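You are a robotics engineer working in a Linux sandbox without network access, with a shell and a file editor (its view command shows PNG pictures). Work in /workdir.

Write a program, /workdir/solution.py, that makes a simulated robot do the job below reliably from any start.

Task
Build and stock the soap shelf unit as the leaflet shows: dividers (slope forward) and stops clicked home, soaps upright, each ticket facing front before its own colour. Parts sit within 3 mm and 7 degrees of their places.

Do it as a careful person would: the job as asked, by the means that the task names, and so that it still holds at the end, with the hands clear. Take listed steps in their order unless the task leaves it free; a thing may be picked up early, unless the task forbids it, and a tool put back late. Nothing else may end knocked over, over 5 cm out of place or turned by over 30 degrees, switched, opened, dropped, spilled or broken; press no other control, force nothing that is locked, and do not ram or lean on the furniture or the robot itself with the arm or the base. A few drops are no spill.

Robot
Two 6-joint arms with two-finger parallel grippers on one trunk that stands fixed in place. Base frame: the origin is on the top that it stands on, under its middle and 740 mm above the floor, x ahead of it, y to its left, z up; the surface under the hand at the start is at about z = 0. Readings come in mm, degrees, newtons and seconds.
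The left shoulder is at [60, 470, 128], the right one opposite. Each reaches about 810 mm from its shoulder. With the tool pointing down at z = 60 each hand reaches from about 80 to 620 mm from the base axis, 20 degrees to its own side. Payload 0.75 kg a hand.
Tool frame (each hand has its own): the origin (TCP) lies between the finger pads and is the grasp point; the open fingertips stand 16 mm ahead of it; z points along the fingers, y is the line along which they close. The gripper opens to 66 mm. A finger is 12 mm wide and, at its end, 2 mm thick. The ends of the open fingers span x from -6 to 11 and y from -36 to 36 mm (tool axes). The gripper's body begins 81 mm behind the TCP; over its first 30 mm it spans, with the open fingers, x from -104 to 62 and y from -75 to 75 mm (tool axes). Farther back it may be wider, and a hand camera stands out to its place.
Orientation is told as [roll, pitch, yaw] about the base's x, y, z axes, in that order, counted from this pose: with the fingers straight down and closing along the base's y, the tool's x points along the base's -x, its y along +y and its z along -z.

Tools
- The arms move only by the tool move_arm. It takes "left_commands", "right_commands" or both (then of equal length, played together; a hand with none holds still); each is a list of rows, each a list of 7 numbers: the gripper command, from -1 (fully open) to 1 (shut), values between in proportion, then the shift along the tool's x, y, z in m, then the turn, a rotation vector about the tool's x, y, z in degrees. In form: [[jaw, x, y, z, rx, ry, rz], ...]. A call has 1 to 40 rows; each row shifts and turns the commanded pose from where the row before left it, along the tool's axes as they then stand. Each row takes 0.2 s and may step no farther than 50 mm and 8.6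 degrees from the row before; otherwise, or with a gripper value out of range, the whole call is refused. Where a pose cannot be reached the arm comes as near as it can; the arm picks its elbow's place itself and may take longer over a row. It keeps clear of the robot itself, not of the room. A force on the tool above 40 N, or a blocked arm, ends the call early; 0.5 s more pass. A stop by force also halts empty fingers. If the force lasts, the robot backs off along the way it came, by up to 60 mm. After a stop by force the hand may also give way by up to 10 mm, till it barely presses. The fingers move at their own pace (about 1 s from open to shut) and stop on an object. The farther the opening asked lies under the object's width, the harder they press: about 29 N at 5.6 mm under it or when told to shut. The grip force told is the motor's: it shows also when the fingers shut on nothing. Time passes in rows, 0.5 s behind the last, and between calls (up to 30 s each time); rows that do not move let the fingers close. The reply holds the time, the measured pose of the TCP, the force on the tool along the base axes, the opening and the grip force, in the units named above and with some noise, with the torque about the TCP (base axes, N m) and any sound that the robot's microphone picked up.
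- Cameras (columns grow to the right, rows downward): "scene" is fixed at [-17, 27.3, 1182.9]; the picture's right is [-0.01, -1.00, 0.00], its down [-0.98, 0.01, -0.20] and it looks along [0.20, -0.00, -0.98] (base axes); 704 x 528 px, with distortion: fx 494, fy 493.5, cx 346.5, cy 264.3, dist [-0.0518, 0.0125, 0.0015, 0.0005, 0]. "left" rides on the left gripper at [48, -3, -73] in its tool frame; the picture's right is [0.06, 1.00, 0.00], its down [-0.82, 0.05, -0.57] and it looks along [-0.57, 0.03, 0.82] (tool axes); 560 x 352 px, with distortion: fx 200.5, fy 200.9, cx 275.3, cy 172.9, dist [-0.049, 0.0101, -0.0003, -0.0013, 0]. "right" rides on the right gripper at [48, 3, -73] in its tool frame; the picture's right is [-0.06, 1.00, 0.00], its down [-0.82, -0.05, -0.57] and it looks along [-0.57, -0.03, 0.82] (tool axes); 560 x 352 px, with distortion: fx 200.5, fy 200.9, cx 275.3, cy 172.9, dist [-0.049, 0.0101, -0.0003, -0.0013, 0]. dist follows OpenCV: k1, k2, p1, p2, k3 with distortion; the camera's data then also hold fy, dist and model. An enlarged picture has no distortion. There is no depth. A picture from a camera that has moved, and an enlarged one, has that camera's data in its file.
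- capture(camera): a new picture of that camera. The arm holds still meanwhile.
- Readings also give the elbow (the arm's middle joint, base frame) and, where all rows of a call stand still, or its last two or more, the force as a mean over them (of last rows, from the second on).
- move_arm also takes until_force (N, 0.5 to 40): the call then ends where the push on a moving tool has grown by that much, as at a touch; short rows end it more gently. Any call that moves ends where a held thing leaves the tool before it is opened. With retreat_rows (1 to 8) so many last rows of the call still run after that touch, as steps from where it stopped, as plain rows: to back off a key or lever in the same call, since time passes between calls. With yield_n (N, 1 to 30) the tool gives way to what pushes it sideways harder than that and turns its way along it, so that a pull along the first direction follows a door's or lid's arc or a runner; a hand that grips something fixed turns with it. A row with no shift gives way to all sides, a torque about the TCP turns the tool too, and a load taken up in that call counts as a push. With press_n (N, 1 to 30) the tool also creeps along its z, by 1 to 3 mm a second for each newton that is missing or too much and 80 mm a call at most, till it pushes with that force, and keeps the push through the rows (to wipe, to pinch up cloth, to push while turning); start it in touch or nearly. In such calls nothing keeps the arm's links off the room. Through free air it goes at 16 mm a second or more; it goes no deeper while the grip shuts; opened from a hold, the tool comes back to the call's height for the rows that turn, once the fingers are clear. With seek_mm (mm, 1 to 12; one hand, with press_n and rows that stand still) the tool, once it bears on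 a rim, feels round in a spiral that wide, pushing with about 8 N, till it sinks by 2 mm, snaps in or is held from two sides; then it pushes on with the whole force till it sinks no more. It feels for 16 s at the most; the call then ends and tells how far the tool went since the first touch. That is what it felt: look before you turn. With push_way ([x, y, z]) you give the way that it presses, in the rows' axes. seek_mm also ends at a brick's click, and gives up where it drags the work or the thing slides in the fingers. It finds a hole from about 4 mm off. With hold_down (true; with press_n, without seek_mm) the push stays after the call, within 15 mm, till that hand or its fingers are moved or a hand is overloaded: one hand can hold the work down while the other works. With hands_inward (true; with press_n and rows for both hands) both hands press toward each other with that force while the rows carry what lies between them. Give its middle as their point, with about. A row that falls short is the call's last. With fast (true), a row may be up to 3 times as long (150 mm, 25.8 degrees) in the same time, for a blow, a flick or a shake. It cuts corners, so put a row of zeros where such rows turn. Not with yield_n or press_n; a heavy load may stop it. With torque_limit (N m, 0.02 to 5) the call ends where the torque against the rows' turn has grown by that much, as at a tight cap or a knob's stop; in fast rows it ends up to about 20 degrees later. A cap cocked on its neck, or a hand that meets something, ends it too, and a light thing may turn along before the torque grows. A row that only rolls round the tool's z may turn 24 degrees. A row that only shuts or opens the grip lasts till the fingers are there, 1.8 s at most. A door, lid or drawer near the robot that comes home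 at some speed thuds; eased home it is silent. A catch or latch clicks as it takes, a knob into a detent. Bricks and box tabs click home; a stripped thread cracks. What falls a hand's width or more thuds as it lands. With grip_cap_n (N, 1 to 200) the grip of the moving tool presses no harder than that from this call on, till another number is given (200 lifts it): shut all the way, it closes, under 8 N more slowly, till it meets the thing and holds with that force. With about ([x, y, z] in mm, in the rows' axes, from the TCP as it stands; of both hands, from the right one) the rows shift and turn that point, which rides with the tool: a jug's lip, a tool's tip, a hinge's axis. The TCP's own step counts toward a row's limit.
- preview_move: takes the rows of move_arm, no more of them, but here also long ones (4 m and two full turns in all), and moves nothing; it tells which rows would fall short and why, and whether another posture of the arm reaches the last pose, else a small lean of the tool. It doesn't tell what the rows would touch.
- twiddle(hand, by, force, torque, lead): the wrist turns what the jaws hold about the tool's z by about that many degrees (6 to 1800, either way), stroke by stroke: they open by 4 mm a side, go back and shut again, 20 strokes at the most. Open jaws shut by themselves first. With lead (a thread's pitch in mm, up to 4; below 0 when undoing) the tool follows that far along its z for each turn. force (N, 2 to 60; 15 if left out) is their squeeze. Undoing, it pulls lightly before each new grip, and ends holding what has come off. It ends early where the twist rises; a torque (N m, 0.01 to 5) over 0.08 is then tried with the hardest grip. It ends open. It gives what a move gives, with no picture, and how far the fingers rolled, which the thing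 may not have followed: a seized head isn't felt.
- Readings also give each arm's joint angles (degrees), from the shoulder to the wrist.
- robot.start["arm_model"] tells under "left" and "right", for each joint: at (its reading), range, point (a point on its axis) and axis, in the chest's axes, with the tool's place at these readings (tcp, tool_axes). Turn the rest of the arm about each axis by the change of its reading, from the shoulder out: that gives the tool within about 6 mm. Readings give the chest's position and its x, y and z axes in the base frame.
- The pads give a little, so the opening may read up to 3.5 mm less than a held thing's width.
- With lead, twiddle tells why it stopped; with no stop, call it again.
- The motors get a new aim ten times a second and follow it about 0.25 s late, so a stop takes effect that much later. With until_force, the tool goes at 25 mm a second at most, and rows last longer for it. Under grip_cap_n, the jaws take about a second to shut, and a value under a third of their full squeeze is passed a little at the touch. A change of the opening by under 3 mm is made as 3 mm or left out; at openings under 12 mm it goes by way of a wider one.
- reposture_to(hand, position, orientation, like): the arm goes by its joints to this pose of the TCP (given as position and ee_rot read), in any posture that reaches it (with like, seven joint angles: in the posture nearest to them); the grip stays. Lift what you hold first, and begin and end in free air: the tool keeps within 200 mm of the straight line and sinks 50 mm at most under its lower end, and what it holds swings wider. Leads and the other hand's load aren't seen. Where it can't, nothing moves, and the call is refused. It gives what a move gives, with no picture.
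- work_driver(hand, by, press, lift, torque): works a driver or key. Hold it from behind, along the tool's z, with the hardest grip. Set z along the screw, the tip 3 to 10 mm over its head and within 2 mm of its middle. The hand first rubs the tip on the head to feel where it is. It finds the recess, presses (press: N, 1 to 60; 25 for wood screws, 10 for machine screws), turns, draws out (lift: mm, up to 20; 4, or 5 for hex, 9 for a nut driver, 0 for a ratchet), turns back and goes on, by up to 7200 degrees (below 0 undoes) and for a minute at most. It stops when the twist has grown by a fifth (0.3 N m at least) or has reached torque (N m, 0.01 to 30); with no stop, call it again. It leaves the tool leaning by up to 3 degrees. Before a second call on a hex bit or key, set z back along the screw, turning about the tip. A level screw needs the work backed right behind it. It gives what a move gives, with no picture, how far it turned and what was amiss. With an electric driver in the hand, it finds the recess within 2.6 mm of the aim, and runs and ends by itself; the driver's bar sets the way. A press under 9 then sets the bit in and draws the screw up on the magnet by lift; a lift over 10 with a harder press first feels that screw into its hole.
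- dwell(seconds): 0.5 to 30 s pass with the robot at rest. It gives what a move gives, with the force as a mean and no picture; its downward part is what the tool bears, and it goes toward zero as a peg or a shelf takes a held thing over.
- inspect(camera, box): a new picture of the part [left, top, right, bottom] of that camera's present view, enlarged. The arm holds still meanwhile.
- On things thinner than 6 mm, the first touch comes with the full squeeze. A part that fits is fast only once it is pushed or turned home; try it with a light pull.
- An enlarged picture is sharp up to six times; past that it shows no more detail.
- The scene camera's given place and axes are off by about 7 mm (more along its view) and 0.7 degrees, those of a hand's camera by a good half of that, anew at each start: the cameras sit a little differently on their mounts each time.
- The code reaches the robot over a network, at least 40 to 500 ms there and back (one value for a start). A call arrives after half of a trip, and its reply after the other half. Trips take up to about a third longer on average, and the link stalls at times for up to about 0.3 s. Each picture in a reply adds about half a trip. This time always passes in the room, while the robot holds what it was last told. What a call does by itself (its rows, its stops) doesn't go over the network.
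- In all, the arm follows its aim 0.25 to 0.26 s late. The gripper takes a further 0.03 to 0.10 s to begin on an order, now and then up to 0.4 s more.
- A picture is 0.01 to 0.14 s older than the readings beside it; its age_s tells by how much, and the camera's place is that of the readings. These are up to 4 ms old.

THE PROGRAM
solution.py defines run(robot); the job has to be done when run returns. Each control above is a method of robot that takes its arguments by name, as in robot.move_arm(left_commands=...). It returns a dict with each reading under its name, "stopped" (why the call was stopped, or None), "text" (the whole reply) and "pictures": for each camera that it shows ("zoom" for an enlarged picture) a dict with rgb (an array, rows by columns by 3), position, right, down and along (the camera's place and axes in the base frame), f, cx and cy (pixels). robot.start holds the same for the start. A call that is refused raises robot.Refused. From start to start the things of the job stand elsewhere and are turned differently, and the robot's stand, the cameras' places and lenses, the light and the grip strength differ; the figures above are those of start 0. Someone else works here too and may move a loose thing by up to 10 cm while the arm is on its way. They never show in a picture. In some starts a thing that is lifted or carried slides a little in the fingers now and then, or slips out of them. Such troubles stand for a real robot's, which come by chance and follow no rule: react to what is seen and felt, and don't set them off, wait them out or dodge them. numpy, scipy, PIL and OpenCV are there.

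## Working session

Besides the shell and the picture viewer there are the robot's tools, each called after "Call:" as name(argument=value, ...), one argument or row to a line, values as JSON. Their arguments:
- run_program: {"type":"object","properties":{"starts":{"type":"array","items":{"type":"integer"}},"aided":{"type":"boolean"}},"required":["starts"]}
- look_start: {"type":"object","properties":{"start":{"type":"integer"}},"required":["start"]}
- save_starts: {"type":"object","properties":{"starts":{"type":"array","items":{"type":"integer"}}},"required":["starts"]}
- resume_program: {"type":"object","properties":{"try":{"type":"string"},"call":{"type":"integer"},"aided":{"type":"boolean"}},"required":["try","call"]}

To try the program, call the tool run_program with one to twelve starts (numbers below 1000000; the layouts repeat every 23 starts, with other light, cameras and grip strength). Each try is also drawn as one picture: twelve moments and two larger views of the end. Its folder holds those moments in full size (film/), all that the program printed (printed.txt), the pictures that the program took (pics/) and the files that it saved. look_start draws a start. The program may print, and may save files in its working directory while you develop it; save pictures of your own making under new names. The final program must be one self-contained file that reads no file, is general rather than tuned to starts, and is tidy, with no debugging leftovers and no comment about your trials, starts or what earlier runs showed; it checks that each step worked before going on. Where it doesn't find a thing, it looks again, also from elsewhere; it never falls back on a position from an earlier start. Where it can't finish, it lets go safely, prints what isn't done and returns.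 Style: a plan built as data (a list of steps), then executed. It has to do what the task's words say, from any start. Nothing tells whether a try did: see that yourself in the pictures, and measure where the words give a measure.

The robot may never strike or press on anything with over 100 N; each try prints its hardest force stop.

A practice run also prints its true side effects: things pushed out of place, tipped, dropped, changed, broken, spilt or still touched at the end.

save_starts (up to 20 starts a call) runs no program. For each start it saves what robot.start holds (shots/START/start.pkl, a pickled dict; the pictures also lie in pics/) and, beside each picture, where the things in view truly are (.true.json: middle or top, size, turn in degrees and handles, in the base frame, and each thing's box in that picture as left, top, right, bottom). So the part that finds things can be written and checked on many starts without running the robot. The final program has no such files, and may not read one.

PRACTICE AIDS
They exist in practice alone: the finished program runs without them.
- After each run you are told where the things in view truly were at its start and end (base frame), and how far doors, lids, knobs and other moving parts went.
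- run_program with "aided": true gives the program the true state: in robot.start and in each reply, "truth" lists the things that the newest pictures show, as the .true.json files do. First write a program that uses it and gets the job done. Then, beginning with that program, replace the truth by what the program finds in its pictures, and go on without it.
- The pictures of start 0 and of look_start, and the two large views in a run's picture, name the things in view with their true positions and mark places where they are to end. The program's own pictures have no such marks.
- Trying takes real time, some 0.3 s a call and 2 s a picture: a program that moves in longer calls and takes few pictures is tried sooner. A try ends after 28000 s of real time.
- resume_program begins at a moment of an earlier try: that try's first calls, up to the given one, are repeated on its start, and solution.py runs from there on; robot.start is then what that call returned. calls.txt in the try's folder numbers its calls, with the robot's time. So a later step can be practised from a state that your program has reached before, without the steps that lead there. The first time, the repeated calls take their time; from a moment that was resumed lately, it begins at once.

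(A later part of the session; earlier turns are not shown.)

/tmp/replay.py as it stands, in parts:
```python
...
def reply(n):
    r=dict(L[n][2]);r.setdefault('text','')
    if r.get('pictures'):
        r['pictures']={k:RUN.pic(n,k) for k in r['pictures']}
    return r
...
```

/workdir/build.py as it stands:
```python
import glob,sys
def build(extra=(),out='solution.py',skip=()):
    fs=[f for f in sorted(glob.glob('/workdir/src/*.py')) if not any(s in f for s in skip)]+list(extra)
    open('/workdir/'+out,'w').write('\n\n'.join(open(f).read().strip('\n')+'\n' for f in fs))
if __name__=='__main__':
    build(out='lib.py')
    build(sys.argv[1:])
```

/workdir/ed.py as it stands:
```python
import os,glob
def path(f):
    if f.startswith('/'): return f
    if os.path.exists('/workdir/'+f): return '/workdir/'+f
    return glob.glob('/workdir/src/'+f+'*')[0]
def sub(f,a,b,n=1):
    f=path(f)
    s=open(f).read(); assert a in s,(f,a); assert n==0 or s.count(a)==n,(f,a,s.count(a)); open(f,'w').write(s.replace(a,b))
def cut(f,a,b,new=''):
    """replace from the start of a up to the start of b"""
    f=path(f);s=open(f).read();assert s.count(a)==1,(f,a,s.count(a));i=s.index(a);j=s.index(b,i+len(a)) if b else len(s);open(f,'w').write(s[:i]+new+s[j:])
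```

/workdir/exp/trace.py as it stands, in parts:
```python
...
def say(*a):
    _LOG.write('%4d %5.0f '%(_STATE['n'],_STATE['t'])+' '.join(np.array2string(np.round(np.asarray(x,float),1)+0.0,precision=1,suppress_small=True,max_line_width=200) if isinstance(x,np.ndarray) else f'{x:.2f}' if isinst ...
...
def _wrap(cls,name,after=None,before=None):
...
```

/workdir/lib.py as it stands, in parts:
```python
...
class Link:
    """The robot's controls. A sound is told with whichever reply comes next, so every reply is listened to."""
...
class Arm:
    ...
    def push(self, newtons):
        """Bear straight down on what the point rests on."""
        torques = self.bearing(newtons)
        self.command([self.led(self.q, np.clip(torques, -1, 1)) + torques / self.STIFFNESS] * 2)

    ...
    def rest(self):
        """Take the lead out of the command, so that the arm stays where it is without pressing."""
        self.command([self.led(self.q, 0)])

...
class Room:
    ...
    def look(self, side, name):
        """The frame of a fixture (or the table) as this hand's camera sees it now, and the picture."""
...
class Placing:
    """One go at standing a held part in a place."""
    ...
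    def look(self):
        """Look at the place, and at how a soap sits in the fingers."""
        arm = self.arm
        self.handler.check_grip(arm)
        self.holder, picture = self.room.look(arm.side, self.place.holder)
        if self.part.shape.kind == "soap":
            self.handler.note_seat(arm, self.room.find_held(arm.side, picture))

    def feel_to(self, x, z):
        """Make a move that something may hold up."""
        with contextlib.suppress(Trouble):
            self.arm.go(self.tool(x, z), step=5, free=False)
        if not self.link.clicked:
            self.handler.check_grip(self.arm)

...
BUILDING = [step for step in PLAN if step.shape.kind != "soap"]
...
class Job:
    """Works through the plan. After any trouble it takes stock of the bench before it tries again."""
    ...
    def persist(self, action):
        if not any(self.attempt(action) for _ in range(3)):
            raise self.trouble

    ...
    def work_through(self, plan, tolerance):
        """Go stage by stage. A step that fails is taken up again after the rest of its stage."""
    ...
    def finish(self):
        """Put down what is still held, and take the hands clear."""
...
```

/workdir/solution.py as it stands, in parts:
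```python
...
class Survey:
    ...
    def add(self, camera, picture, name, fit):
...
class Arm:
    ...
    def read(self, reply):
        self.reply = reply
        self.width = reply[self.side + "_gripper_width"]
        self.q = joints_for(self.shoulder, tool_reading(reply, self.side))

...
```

```bash
cd /workdir && sed -n '/^ *10[0-9] /,$p' runs/043_start128/log.txt | cut -c1-170 | head -70; cat runs/047_start128/printed.txt | cut -c1-330; tail -30 runs/047_start128/solution.py; cat mkresume.py; ls exp
```

```text
 100   182 soaps [('g', 410, -387, 107), ('g', 419, -159, 41), ('p', 421, -33, 128), ('p', 170, -265, 99), ('o', 265, -416, 21), ('o', 303, -266, 6)]
 100   182 HOP right base [ 9.1 96. ] -> base [  9.1 -32. ] 4/22/-0 yaw -90 0.28
 102   196   travel [ 0.9  0.2 -1.7  0.   0.  -0.2]
 103   196   fit right base [ 0.1 -0.4 -0.1  0.1 -0.1  0. ] 1112 0.83
 104   198   go [-0.8  0.5 -0.6  0.   0.   0.1]
 105   198   fit right base [0.  0.4 0.1 0.4 0.  0. ] 892 0.79
 105   198   settle 0 [-0.7  0.8  1.1  0.3  0.   0. ] -> [-0.7  0.8  1.1  0.3  0.   0. ]
 106   201   go [-1.6 -0.3 -0.5  0.2  0.   0. ]
 107   201   fit right base [-0.3 -0.2 -0.1  0.1 -0.3  0.1] 592 0.74
 108   203   settle 1 [-1.6 -0.6 -0.5  0.  -0.3  0.1] -> [ 0.7  0.5  0.6  0.3 -0.9  0.2]
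 111   206   jaw 0 3.00 33.10 [ 0.2  1.1  0.2 -0.4  0.   0. ]
 112   208   go [ 1.3  1.3  5.7  0.4 -0.3  0. ]
 112   208   held [ 0.  -1.7  0.6 -1.   0.   0. ]
 113   213   travel [ 1.4  0.4 -0.3 -0.1 -0.4 -0.3]
 114   213   fit right base [ 0.1  0.3 -0.1  0.  -0.3  0. ] 773 0.72
 115   215   go [-0.6  0.2 -0.4 -0.2  0.1 -0.1]
 116   215   fit right base [ 0.   0.  -0.3  0.  -0.1  0. ] 682 0.70
 116   215   settle 0 [-0.5 -0.1  0.  -0.2  0.2 -0.1] -> [-0.5 -0.1  0.  -0.2  0.2 -0.1]
 117   218   go [ 0.5 -0.6  0.6  0.  -0.1 -0.1]
 118   219   push 5 [ 0.1 -0.4  1.   0.1  0.   0. ] [-1.9 -1.  10.3]
 119   219   fit right base [ 0.   0.2 -0.1  0.   0.   0. ] 579 0.72
 119   219   height 0.85 -> 0.46
 120   220   push 12 [ 0.  -0.4  0.1  0.1  0.   0. ] [-2.4 -0.6 15.7]
 121   222   !! None snap []
 121   222   push 18 [0.6 0.4 1.1 0.  0.1 0. ] [ 3.7  5.3 27.3]
 122   223   seat True (0, 0) -1.00
 123   224   jaw 13 12.90 0.00 [-0.2  0.3 -0.1  0.   0.   0. ]
 124   226   go [ 1.4  1.3  4.5  0.2 -0.3  0.4]
 124   226   put [0. 0. 0. 0. 0. 0.]
 124   226 STEP END divider 2 from the right
 124   226 STEP divider 3 from the right
 125   226 soaps [('g', 410, -387, 107), ('g', 419, -159, 41), ('p', 421, -33, 128), ('p', 170, -265, 99), ('o', 265, -416, 21), ('o', 303, -266, 6)]
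 125   226 HOP left rack [202.   0.] -> base [ 9.1 96. ] 4/22/-0 yaw -90 7.56
 127   238   travel [-1.6  0.6  1.2 -0.1  0.2  0.1]
 128   238   fit left rack [ 0.7 -0.2  0.2 -0.1  0.   0. ] 669 0.91
 129   240   go [-1.7  0.3 -0.3  0.   0.2 -0.1]
 130   240   fit left rack [ 0.1 -0.2  0.1 -0.2 -0.1  0. ] 531 0.89
 131   242   settle 1 [-1.7  0.5  0.   0.   0.  -0.1] -> [ 0.3  0.3  0.3 -0.1 -0.6  0.5]
 132   244   go [-0.3 -0.9 -0.8 -0.4 -0.3 -0.2]
 133   244   fit left rack [-0.1  0.3  0.2 -0.1  0.   0. ] 296 0.91
 133   244   settle 0 [-0.2 -0.8 -0.4 -0.1 -0.4 -0.3] -> [-0.2 -0.8 -0.4 -0.1 -0.4 -0.3]
 136   248   settle 2 [ 0.7 -1.6  2.5 -0.3 -0.3 -0.3] -> [0.7 0.2 1.1 0.5 0.1 0. ]
 139   251   jaw 0 3.00 33.20 [ 0.2  0.   0.  -0.1  0.1  0. ]
 140   253   go [ 0.9 -1.4  4.  -0.3 -0.5  0.1]
 140   253   held [ 0.  -1.3  2.8  0.3  0.   0. ]
 141   259   travel [-0.5 -0.8  3.6  0.1  0.1 -0.3]
 142   259   fit left base [ 0.1 -0.2 -0.2  0.  -0.1  0. ] 460 0.61
 143   262   go [-0.4 -1.2  1.  -0.1  0.1  0. ]
 144   262   fit left base [ 0.1 -0.2 -0.1 -0.1 -0.1  0. ] 397 0.82
 145   263   settle 1 [-0.4 -1.4  1.7 -0.1  0.1  0. ] -> [ 0.9 -0.8  1.5 -0.1 -0.2 -0.1]
 146   265 Traceback (most recent call last):
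  File "solution.py", line 2302, in run
    try: _run(Recorder(robot))
         ~~~~^^^^^^^^^^^^^^^^^
  File "solution.py", line 2216, in run
    job.work_through(steps, job.AIMED)
    ~~~~~~~~~~~~~~~~^^^^^^^^^^^^^^^^^^
  File "solution.py", line 2161, in work_through
    self.carry_out(step, tolerance)
    ~~~~~~~~~~~~~~^^^^^^^^^^^^^^^^^
  File "solution.py", line 2258, in g
    try: r=f(*a,**k)
           ~^^^^^^^^
  File "solution.py", line 2151, in carry_out
    self.attempt(self.advance, step)
    ~~~~~~~~~~~~^^^^^^^^^^^^^^^^^^^^
  File "solution.py", line 2050, in attempt
    action(*arguments)
    ~~~~~~^^^^^^^^^^^^
  File "solution.py", line 2258, in g
{'time': 223.6, 'stopped': None, 'heard': None, 'right_position': [296.6, -139.8, 60.0], 'right_ee_rot': [0.1, 4.1, -0.5], 'right_ft_force': [1.3, 3.8, 25.1], 'right_ft_torque': [-0.14, 0.07, 0.07], 'right_gripper_width': 3.0}
def run(robot):
    r = robot.start
    print({k: r.get(k) for k in ("time", "stopped", "heard", "right_position", "right_ee_rot", "right_ft_force", "right_ft_torque", "right_gripper_width")})
    p = robot.capture(camera="scene")
    robot.inspect(camera="scene", box=[300, 200, 520, 365])
"""python3 mkresume.py 016_start8 303 exp/body.py : dev build that restores the logged state and calls body(job)"""
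import sys,pickle,base64,zlib,numpy as np
sys.path.insert(0,'/workdir')
from build import build
import glob
d,n,body=sys.argv[1],int(sys.argv[2]),sys.argv[3]
L=pickle.load(open(glob.glob('/workdir/runs/%s'%d)[0]+'/log.pkl','rb'))
st=dict(L[0][2]);st.pop('truth',None)
st['pictures']={k:dict(p,rgb=np.zeros((4,4,3),np.uint8)) for k,p in st['pictures'].items()}
blob=base64.b64encode(zlib.compress(pickle.dumps((st,L[n][3])))).decode()
open('/tmp/resume_part.py','w').write('''
import base64 as _b64, zlib as _zl
_ST,_S=_pk.loads(_zl.decompress(_b64.b64decode(%r)))
def _restored(robot):
    robot.start=_ST;_STATE['log'][0]=('start',{},dict(_ST,pictures={n:{a:b for a,b in p.items() if a!='rgb'} for n,p in _ST['pictures'].items()}),None)
    job=Job(robot);R=job.room;S=_S
    R.survey.values=S['values'].copy();R.survey.doubt=S['doubt'].astype(float);R.survey.fixtures=S['fixtures'];R.survey.fold()
    sh=lambda k:TICKETS[k[1:]] if k[0]=='T' else SOAPS[k[1:]] if k[0]=='S' else globals()[k]
    R.parts=[Part(sh(k),h,p.copy(),home) for k,h,p,home in S['parts']]
    for h,a in R.arms.items():
        for k,v in S['arms'][h].items(): setattr(a,k,v)
        a.grip=a.grip and Grip(**a.grip);a.load=next((p for p in R.parts if p.holder==h),None);a.aim_known=True
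    R.find_surroundings()
    return job
'''%blob+open(body).read()+'''
def _run(robot): body(_restored(robot))
''')
build(out='lib.py');build(['exp/trace.py','/tmp/resume_part.py'])
basic.py
built.py
drop1.py
e2.py
e3.py
e4.py
e5.py
e6.py
e7.py
go_on.py
go_on2.py
moved1.py
nudge1.py
rec.py
rev_only.py
seek1.py
sq1.py
stocked4.py
trace.py
```

```bash
cd /workdir && python3 - <<'E'
from ed import sub
sub('j_handling','''        arm.rest()
        return self.link.clicked or (entered and not click)
''','''        arm.rest()
        if click and entered and not self.link.clicked:
            self.try_pull()
        return self.link.clicked or (entered and not click)

    def try_pull(self):
        """A click can go unheard, so try with a light pull whether the plate is fast. If so, press it down again."""
        height = self.height()
        self.feel_to(0, height + 9)
        self.look()
        if self.height() < height + 4:
            self.link.clicked = True
            self.feel_to(0, height)
            self.arm.push(12)
            self.arm.rest()
''')
E
cat > exp/deaf.py <<'E'
_call=Link.call
def _deaf(self,control,**k):
    c=self.clicked;r=_call(self,control,**k)
    if 'snap' in str(r.get('heard')): self.clicked=c
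    return r
Link.call=_deaf
Placing.PUSHES=(12,18,24,29)
_wrap(Placing,'try_pull',lambda r,c,p:say('  PULL END',p.link.clicked,float(c),float(p.height())),lambda p:say('  PULL',p.part.shape.kind) or p.height())
_wrap(Placing,'feel_to',lambda r,c,p,x,z:say('  feel',float(z),float(p.height()),np.array(p.arm.reply[p.arm.side+'_ft_force']),[ (np.round(t['centre'],1),t['tilt']) for t in (_STATE['truth'] or []) if 'base' in t['name']]))
def _run(robot):
    job=Job(robot);job.persist(job.prepare);job.work_through(BUILDING[:10],job.AIMED);job.finish()
E
python3 build.py exp/trace.py exp/deaf.py
```

```text
(no output)
```

Call:
run_program(
  starts=[128,142,139],
  aided=true,
)

```text
start 128: the program ran to its end; ended at 4056 s after 2790 calls; force stops 4, the hardest at 41 N; side effects: none; picture: runs/051_start128/film.png
truly, at the start (base frame, mm): green price ticket middle [230.0, 127.0, 23.0], turned -84.0 degrees; green soap carton middle [407.0, -386.0, 42.0], turned -163.0 degrees; green soap carton middle [416.0, -159.0, 42.0], turned -49.0 degrees; pink price ticket middle [236.0, 64.0, 23.0], turned -84.0 degrees; pink soap carton middle [168.0, -265.0, 42.0], turned -171.0 degrees; pink soap carton middle [420.0, -34.0, 42.0], turned -142.0 degrees; orange price ticket middle [223.0, 191.0, 23.0], turned -84.0 degrees; orange soap carton middle [300.0, -266.0, 42.0], turned -84.0 degrees; orange soap carton middle [262.0, -416.0, 42.0], turned 111.0 degrees; divider middle [359.0, 141.0, 35.0], turned -174.0 degrees; divider middle [395.0, 144.0, 35.0], turned -174.0 degrees; divider middle [431.0, 148.0, 35.0], turned -174.0 degrees; divider middle [467.0, 152.0, 35.0], turned -174.0 degrees; front stop middle [263.0, 195.0,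 23.0], turned -84.0 degrees; back stop middle [310.0, 200.0, 36.0], turned -84.0 degrees; front stop middle [270.0, 131.0, 23.0], turned -84.0 degrees
truly, at the end (base frame, mm): green price ticket middle [229.0, 127.0, 23.0], turned -84.0 degrees; green soap carton middle [407.0, -386.0, 42.0], turned -163.0 degrees; green soap carton middle [416.0, -159.0, 42.0], turned -49.0 degrees; pink price ticket middle [235.0, 64.0, 23.0], turned -84.0 degrees; pink soap carton middle [168.0, -265.0, 42.0], turned -171.0 degrees; pink soap carton middle [420.0, -34.0, 42.0], turned -142.0 degrees; orange price ticket middle [223.0, 191.0, 23.0], turned -84.0 degrees; orange soap carton middle [301.0, -266.0, 42.0], turned -84.0 degrees; orange soap carton middle [262.0, -416.0, 42.0], turned 111.0 degrees; divider middle [282.0, -223.0, 117.0], turned -91.0 degrees; divider middle [284.0, -165.0, 91.0], turned -91.0 degrees; divider middle [285.0, -106.0, 65.0], turned -91.0 degrees; divider middle [286.0, -48.0, 40.0], turned -91.0 degrees; front stop middle [248.0, -81.0, 41.0], turned -91.0 degrees; back stop middle [309.0, 200.0, 36.0], turned -84.0 degrees; front stop middle [247.0, -139.0, 67.0], turned -91.0 degrees
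solution.py", line 2269, in work_through
    self.carry_out(step, self.ACCEPTED)
    ~~~~~~~~~~~~~~^^^^^^^^^^^^^^^^^^^^^
  File "solution.py", line 2365, in g
    try: r=f(*a,**k)
           ~^^^^^^^^
  File "solution.py", line 2259, in carry_out
    raise Trouble(f"{step.name}: {self.trouble or 'it does not stay in its place'}")
<run_path>.Trouble: orange lane's back stop: the base was not found

start 142: the program ran to its end; ended at 614 s after 426 calls; force stops 1, the hardest at 40 N; side effects: none; picture: runs/051_start142/film.png
truly, at the start (base frame, mm): green price ticket middle [204.0, 184.0, 23.0], turned -84.0 degrees; green soap carton middle [148.0, -48.0, 42.0], turned -72.0 degrees; green soap carton middle [242.0, -231.0, 42.0], turned -126.0 degrees; pink price ticket middle [211.0, 120.0, 23.0], turned -84.0 degrees; pink soap carton middle [51.0, -216.0, 42.0], turned -129.0 degrees; pink soap carton middle [402.0, -229.0, 42.0], turned 28.0 degrees; orange price ticket middle [197.0, 248.0, 23.0], turned -84.0 degrees; orange soap carton middle [191.0, -372.0, 42.0], turned 143.0 degrees; orange soap carton middle [426.0, -133.0, 42.0], turned 161.0 degrees; divider middle [333.0, 198.0, 35.0], turned -174.0 degrees; divider middle [369.0, 201.0, 35.0], turned -174.0 degrees; divider middle [405.0, 205.0, 35.0], turned -174.0 degrees; divider middle [441.0, 209.0, 35.0], turned -174.0 degrees; front stop middle [237.0, 252.0, 23.0], turned -84.0 degrees; back stop middle [284.0, 257.0, 36.0], turned -84.0 degrees; front stop middle [244.0, 188.0, 23.0], turned -84.0 degrees
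truly, at the end (base frame, mm): green price ticket middle [202.0, 184.0, 23.0], turned -84.0 degrees; green soap carton middle [148.0, -48.0, 42.0], turned -72.0 degrees; green soap carton middle [242.0, -231.0, 42.0], turned -126.0 degrees; pink price ticket middle [209.0, 121.0, 23.0], turned -84.0 degrees; pink soap carton middle [51.0, -216.0, 42.0], turned -129.0 degrees; pink soap carton middle [402.0, -229.0, 42.0], turned 28.0 degrees; orange price ticket middle [195.0, 248.0, 23.0], turned -84.0 degrees; orange soap carton middle [191.0, -372.0, 42.0], turned 143.0 degrees; orange soap carton middle [426.0, -133.0, 42.0], turned 161.0 degrees; divider middle [282.0, -141.0, 38.0], turned -91.0 degrees; divider middle [283.0, -77.0, 38.0], turned -91.0 degrees; divider middle [283.0, -13.0, 38.0], turned -91.0 degrees; divider middle [284.0, 51.0, 38.0], turned -91.0 degrees; front stop middle [247.0, 20.0, 26.0], turned -91.0 degrees; back stop middle [315.0, 19.0, 39.0], turned -91.0 degrees; front stop middle [246.0, -44.0, 26.0], turned -91.0 degrees

start 139: the program ran to its end; ended at 507 s after 378 calls; force stops 4, the hardest at 40 N; side effects: none; picture: runs/051_start139/film.png
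truly, at the start (base frame, mm): green price ticket middle [145.0, 276.0, 23.0], turned -99.0 degrees; green soap carton middle [372.0, -155.0, 42.0], turned -152.0 degrees; green soap carton middle [272.0, -241.0, 42.0], turned 15.0 degrees; pink price ticket middle [135.0, 213.0, 23.0], turned -99.0 degrees; pink soap carton middle [350.0, -274.0, 42.0], turned -23.0 degrees; pink soap carton middle [271.0, -327.0, 42.0], turned 103.0 degrees; orange price ticket middle [155.0, 340.0, 23.0], turned -99.0 degrees; orange soap carton middle [155.0, 89.0, 42.0], turned -106.0 degrees; orange soap carton middle [87.0, 9.0, 42.0], turned 77.0 degrees; divider middle [273.0, 257.0, 35.0], turned 171.0 degrees; divider middle [309.0, 251.0, 35.0], turned 171.0 degrees; divider middle [344.0, 246.0, 35.0], turned 171.0 degrees; divider middle [380.0, 240.0, 35.0], turned 171.0 degrees; front stop middle [194.0, 334.0, 23.0], turned -99.0 degrees; back stop middle [241.0, 326.0, 36.0], turned -99.0 degrees; front stop middle [184.0, 270.0, 23.0], turned -99.0 degrees
truly, at the end (base frame, mm): green price ticket middle [143.0, 277.0, 23.0], turned -99.0 degrees; green soap carton middle [372.0, -155.0, 42.0], turned -152.0 degrees; green soap carton middle [272.0, -241.0, 42.0], turned 15.0 degrees; pink price ticket middle [134.0, 214.0, 23.0], turned -99.0 degrees; pink soap carton middle [350.0, -274.0, 42.0], turned -23.0 degrees; pink soap carton middle [271.0, -327.0, 42.0], turned 103.0 degrees; orange price ticket middle [153.0, 340.0, 23.0], turned -99.0 degrees; orange soap carton middle [155.0, 89.0, 42.0], turned -106.0 degrees; orange soap carton middle [87.0, 9.0, 42.0], turned 77.0 degrees; divider middle [280.0, -83.0, 38.0], turned -89.0 degrees;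 divider middle [280.0, -19.0, 38.0], turned -89.0 degrees; divider middle [279.0, 45.0, 38.0], turned -89.0 degrees; divider middle [279.0, 109.0, 38.0], turned -89.0 degrees; front stop middle [242.0, 77.0, 26.0], turned -89.0 degrees; back stop middle [310.0, 78.0, 39.0], turned -90.0 degrees; front stop middle [243.0, 13.0, 26.0], turned -90.0 degrees
```

```bash
cd /workdir; for d in runs/051_start{142,139,128}; do echo == $d; grep -A9 -E "PULL [a-z]" $d/log.txt | grep -E "PULL|feel|fit|TROUBLE|!!|height" | cut -c1-170 | head -75; done
```

```text
== runs/051_start142
  80   127   PULL divider
  81   128   feel 6.99 1.41 [ -2.9  -0.9 -15.4] []
  82   128   fit right base [-0.4  0.1  1.5 -0.5  0.2 -0.2] 571 0.87
  82   128   height 1.41 -> -1.52
  83   129   feel -2.01 -4.91 [ -8.5 -12.2  -3.3] []
  85   131   PULL END True -2.01 -4.92
 136   210   PULL divider
 137   211   feel 5.76 -3.24 [  9.2  17.2 -12.9] []
 138   211   fit right base [ 0.  -0.1  0.   0.1 -0.1  0. ] 572 0.75
 138   211   height -3.24 -> -3.41
 139   212   feel -3.24 -3.28 [ 7.3 12.8  0.2] []
 141   214   PULL END True -3.24 -3.28
 168   255   PULL divider
 169   256   feel 8.10 2.53 [ -8.5  18.2 -17.5] []
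 170   256   fit left base [-1.3  2.3  3.3  1.2 -0.1  0.4] 490 0.68
 170   256   height 2.53 -> -1.09
 171   258   feel -0.90 -4.73 [-9.6 23.9 -4.2] []
 173   260   PULL END True -0.90 -4.69
 198   295   PULL divider
 199   296   feel 8.90 1.51 [ -3.    4.3 -15.4] []
 200   296   fit left base [-0.9  0.8  1.1  0.4 -0.1  0.3] 290 0.59
 200   296   height 1.51 -> -0.49
 201   297   feel -0.10 -1.36 [ 4.6 -6.7 -6.1] []
 203   299   PULL END True -0.10 -2.17
 255   374   PULL front stop
 256   375   feel 7.59 2.46 [ -0.5  -3.2 -16.3] []
 257   375   fit right base [-0.9 -1.6  2.  -0.9 -0.3 -0.1] 458 0.54
 257   375   height 2.46 -> -0.90
 258   377   feel -1.41 -4.53 [ -4.7 -12.4  -5.1] []
 260   379   PULL END True -1.41 -4.53
 288   421   PULL front stop
 289   422   feel 6.93 1.73 [ -7.   20.3 -16.9] []
 290   422   fit left base [-1.3  1.9  2.6 -0.2  0.6 -0.2] 349 0.51
 290   422   height 1.73 -> -1.75
 291   423   feel -2.07 -5.24 [  6.9 -19.6   0.2] []
 293   425   PULL END True -2.07 -5.27
 320   462   PULL front stop
 321   463   feel 6.91 1.39 [ -4.2  10.7 -16.6] []
 322   463   fit left base [-1.1  1.7  2.6  0.7 -0.2 -0.2] 495 0.67
 322   463   height 1.39 -> -1.81
 323   464   feel -2.09 -5.70 [-4.2 12.4 -3.9] []
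 325   466   PULL END True -2.09 -5.73
 353   512   PULL back stop
 354   513   feel 8.20 1.10 [ -3.9  -2.1 -19. ] []
 355   513   fit right base [-2.2 -0.9  1.2 -0.3 -0.1 -1. ] 568 0.73
 355   513   height 1.10 -> -1.16
 356   515   feel -0.80 -2.41 [ 8.   7.2 -2.7] []
 358   517   PULL END True -0.80 -2.41
 385   558   PULL back stop
 386   559   feel 8.43 -0.31 [ -7.4  11.7 -15.1] []
 387   559   fit left base [-1.1  2.   0.3  0.   0.   0.5] 586 0.63
 387   559   height -0.31 -> -0.71
 388   560   feel -0.57 -0.26 [  8.3 -15.2   3.9] []
 390   562   PULL END True -0.57 -0.27
 417   599   PULL back stop
 418   600   feel 7.45 1.97 [ -4.7   7.2 -18.7] []
 419   600   fit left base [-0.9 -0.4  2.7  0.5 -0.4  0.3] 669 0.67
 419   600   height 1.97 -> -1.53
 420   601   feel -1.55 -4.28 [-11.   21.8 -12.4] []
 422   603   PULL END True -1.55 -4.74
== runs/051_start139
  81   123   PULL divider
  82   124   feel 7.10 3.00 [ -1.    3.3 -19.3] []
  83   124   fit right base [-0.1 -0.3  2.3 -0.9  0.1 -0.1] 666 0.92
  83   124   height 3.00 -> -1.00
  84   125   feel -1.90 -1.33 [ -8.8 -13.8 -10.3] []
  86   127   PULL END True -1.90 -6.08
 114   168   PULL divider
 115   169   feel 9.34 3.52 [ -7.7  18.9 -18.9] []
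 116   169   fit left base [-0.9  0.8  2.5 -1.   0.  -0.4] 723 0.77
 116   169   height 3.52 -> 0.18
 117   170   feel 0.34 -2.65 [  7.4 -18.5   1.9] []
 119   172   PULL END True 0.34 -2.77
 145   207   PULL divider
 146   208   feel 8.83 0.68 [ -6.6  10.6 -18.3] []
 147   208   fit left base [-1.8  2.1  0.8  0.3  0.   0.7] 487 0.70
 147   208   height 0.68 -> -0.10
 148   209   feel -0.17 -1.06 [  8.3 -15.    1.3] []
 150   211   PULL END True -0.17 -1.11
 175   244   PULL divider
 176   246   feel 9.14 0.85 [ -0.2   0.  -16.1] []
 177   246   fit left base [-1.4  0.8  0.4  0.1  0.1  0.6] 352 0.70
 177   246   height 0.85 -> 0.27
 178   247   feel 0.14 0.00 [  8.5 -11.2   1.3] []
 180   249   PULL END True 0.14 -0.22
 206   284   PULL front stop
 207   285   feel 9.48 2.57 [ -3.    5.2 -20. ] []
 208   285   fit left base [-1.8  1.7  1.4 -0.3 -0.2 -0.6] 336 0.61
 208   285   height 2.57 -> 1.09
 209   286   feel 0.48 -1.12 [  9.7 -27.9  -7.5] []
 211   288   PULL END True 0.48 -1.12
 239   330   PULL front stop
 240   331   feel 9.38 3.24 [ -5.4  13.3 -17.5] []
 241   331   fit left base [-1.4  2.6  2.1 -0.4  0.6 -0.5] 474 0.66
 241   331   height 3.24 -> 1.08
 242   332   feel 0.38 -1.85 [  7.  -17.5  -0.7] []
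 244   334   PULL END True 0.38 -1.97
 271   369   PULL front stop
 272   370   feel 8.91 2.36 [ -3.2   6.3 -16.2] []
 273   370   fit left base [-1.6  2.5  1.4  0.4 -0.3  0. ] 600 0.58
 273   370   height 2.36 -> 0.24
 274   371   feel -0.09 -1.99 [-2.2  7.9  4.8] []
 276   373   PULL END True -0.09 -1.97
 305   410   PULL back stop
 306   411   feel 8.83 5.25 [ -3.1   4.6 -19.8] []
 307   411   fit left base [-0.6  1.1  3.5 -1.  -0.7  0. ] 551 0.65
 307   411   height 5.25 -> 0.17
 308   412   feel -0.17 -4.98 [ 14.9 -26.   -7.9] []
 310   414   PULL END True -0.17 -5.07
 337   454   PULL back stop
 338   455   feel 8.96 2.38 [ -8.1  13.  -19.1] []
 339   455   fit left base [-0.8  1.5  1.6 -0.1 -1.2  0.4] 619 0.65
 339   455   height 2.38 -> 0.11
 340   457   feel -0.04 -2.46 [ 11.5 -18.4   0.6] []
 342   458   PULL END True -0.04 -2.67
 369   493   PULL back stop
 370   494   feel 8.66 2.32 [ -3.1   3.  -20.6] []
 371   494   fit left base [-1.6  1.4  1.8  0.5 -0.4  0.8] 702 0.71
 371   494   height 2.32 -> -0.18
 372   496   feel -0.34 -0.63 [ -6.2  12.5 -11.2] []
 374   497   PULL END True -0.34 -2.88
== runs/051_start128
  78   142   PULL divider
  79   144   feel 7.29 -0.58 [ -1.3   2.5 -18.4] []
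  80   144   fit right base [-0.7 -1.2  0.3 -0.2  0.2 -0.1] 495 0.77
  80   144   height -0.58 -> -1.19
  81   146   feel -1.71 -2.44 [ 8.3 10.  -0.3] []
  83   148   PULL END True -1.71 -2.32
 149   260   PULL divider
 150   261   feel 9.03 2.68 [ -2.6  -1.2 -22.2] []
 151   261   fit right base [-0.9 -2.6 -0.9 -0.1 -0.1  0.2] 474 0.65
 151   261   height 2.68 -> 3.45
 152   263   feel 0.03 0.63 [ 7.8 10.9 -6.1] []
 154   265   PULL END True 0.03 0.73
 208   356   PULL divider
 209   357   feel 9.20 2.82 [ -3.2  -2.5 -22.5] []
 210   357   fit right base [-0.6 -0.1  2.7  0.8 -0.2  0.3] 429 0.66
 210   357   height 2.82 -> -0.67
 211   359   feel 0.20 -3.84 [ 10.   18.5 -10.5] []
 213   361   PULL END True 0.20 -3.87
 245   413   PULL divider
 246   414   feel 9.11 1.07 [  0.7  -1.6 -13.8] []
 247   414   fit left base [-1.2  0.3  0.4  0.3 -0.1  0.6] 276 0.66
 247   414   height 1.07 -> 0.16
 248   416   feel 0.11 -0.91 [  5.8 -13.   -3.2] []
 250   418   PULL END True 0.11 -0.84
 277   468   PULL front stop
 278   469   feel 8.81 -0.11 [  0.9   2.7 -20.1] []
 279   469   fit right base [-2.1 -1.7  0.3  0.1 -0.3 -0.4] 442 0.62
 279   469   height -0.11 -> -0.01
 280   471   feel -0.19 -0.71 [ 8.1  8.5 -0.8] []
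 282   473   PULL END True -0.19 -0.42
 331   560   PULL front stop
 332   561   feel 7.51 -1.37 [ -1.3  -2.7 -20.1] []
 333   561   fit right base [-1.6 -1.6 -0.5  0.   0.2  0.5] 265 0.50
 333   561   height -1.37 -> -0.86
 334   563   feel -1.49 -1.09 [ 4.8 10.2  0.9] []
 336   565   PULL END True -1.49 -0.96
 385   643   PULL front stop
 386   644   feel 8.73 3.22 [  0.8   2.8 -21. ] []
 387   644   fit left base [-2.3  2.5  2.   0.9 -0.2  0.3] 574 0.64
 387   644   height 3.22 -> 0.21
 388   646   feel -0.27 -0.46 [ 1.   2.6 -9.8] []
 390   648   PULL END True -0.27 -3.46
 421   702   PULL back stop
 422   703   feel 8.57 4.87 [ -5.1   1.1 -21.5] []
 423   703   fit right base [-0.8 -0.5  1.3 -0.4 -0.5  0.1] 234 0.32
 423   703 TROUBLE look the base is not where it was
 425   711   !! None pop []
 428   712   fit scene base [-6.9  3.4  0.1 -0.1  0.   4.2] 196 0.09
 429   712   fit scene base [46.4  6.   0.7  0.3  0.2  0.6] 434 0.19
```

```bash
cd /workdir && python3 - <<'E'
from ed import sub
sub('j_handling','''        """A click can go unheard, so try with a light pull whether the plate is fast. If so, press it down again."""
        height = self.height()
        self.feel_to(0, height + 9)
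        self.look()
        if self.height() < height + 4:
            self.link.clicked = True
            self.feel_to(0, height)
            self.arm.push(12)
            self.arm.rest()
''','''        """A click can go unheard, so try the plate with a light pull. It is fast, and is pressed down again,
        unless it is seen to rise from a base that stays where it was."""
        height = self.height()
        self.feel_to(0, height + 9)
        with contextlib.suppress(Trouble):
            self.look()
            if self.height() > height + 4:
                return
        self.link.clicked = True
        self.feel_to(0, height)
        self.arm.push(12)
        self.arm.rest()
''')
E
python3 build.py && cp solution.py /tmp/solution_final3.py && awk 'length>120' solution.py | wc -l && python3 - <<'E'
import ast,re,collections
s=open('/workdir/solution.py').read();t=ast.parse(s)
names=set()
for n in ast.walk(t):
    if isinstance(n,(ast.FunctionDef,ast.ClassDef)): names.add(n.name)
    if isinstance(n,ast.Assign):
        for x in n.targets:
            for y in ast.walk(x):
                if isinstance(y,ast.Name) and y.id.isupper(): names.add(y.id)
    if isinstance(n,(ast.Import,ast.ImportFrom)):
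        for a in n.names: names.add((a.asname or a.name).split('.')[0])
w=collections.Counter(re.findall(r'\w+',s))
print('unused',[n for n in names if w[n]<2 and not n.startswith('__')])
print([l for l in s.split('\n') if re.search(r'open\(|pickle|truth|print\(|debug|TODO|\btrial|start \d',l)])
E
head -22 solution.py; python3 -c "import solution"
```

```text
0
unused []
['    trials = np.stack(np.meshgrid(*(np.linspace(-2.5, 2.5, 2 * count + 1) for count in counts)), -1).reshape(-1, 3)', '    scores = -0.004 * np.sum(trials ** 2, 1)', '        scores += row.take(np.rint(2 * (trials @ move - offsets[0])).astype(int), mode="clip")', '    return pose @ twist(ways @ trials[np.argmax(scores)])', '        print(f"Stopped early: {trouble}.")', '    print(f"Not done: {\', \'.join(undone)}." if undone else "The unit is built and stocked.")']
"""Builds and stocks the soap shelf unit.

PLAN lists the leaflet's steps as data and Job works through them. For each step the planner chooses a hand, a grip
and, where one hand does not reach both the part and its place, a halt in between. The arms are soft and their readings
are off, so every grip and every insertion is led by fitting the known shapes of the things to a hand camera's picture.
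"""
import collections
import contextlib
import functools
import itertools
import math
from dataclasses import dataclass, replace

import cv2
import numpy as np
from scipy.spatial import ConvexHull
from scipy.spatial.transform import Rotation


# ---------------------------------------------------------------- geometry (mm, degrees)

def turn(axis, degrees):
```

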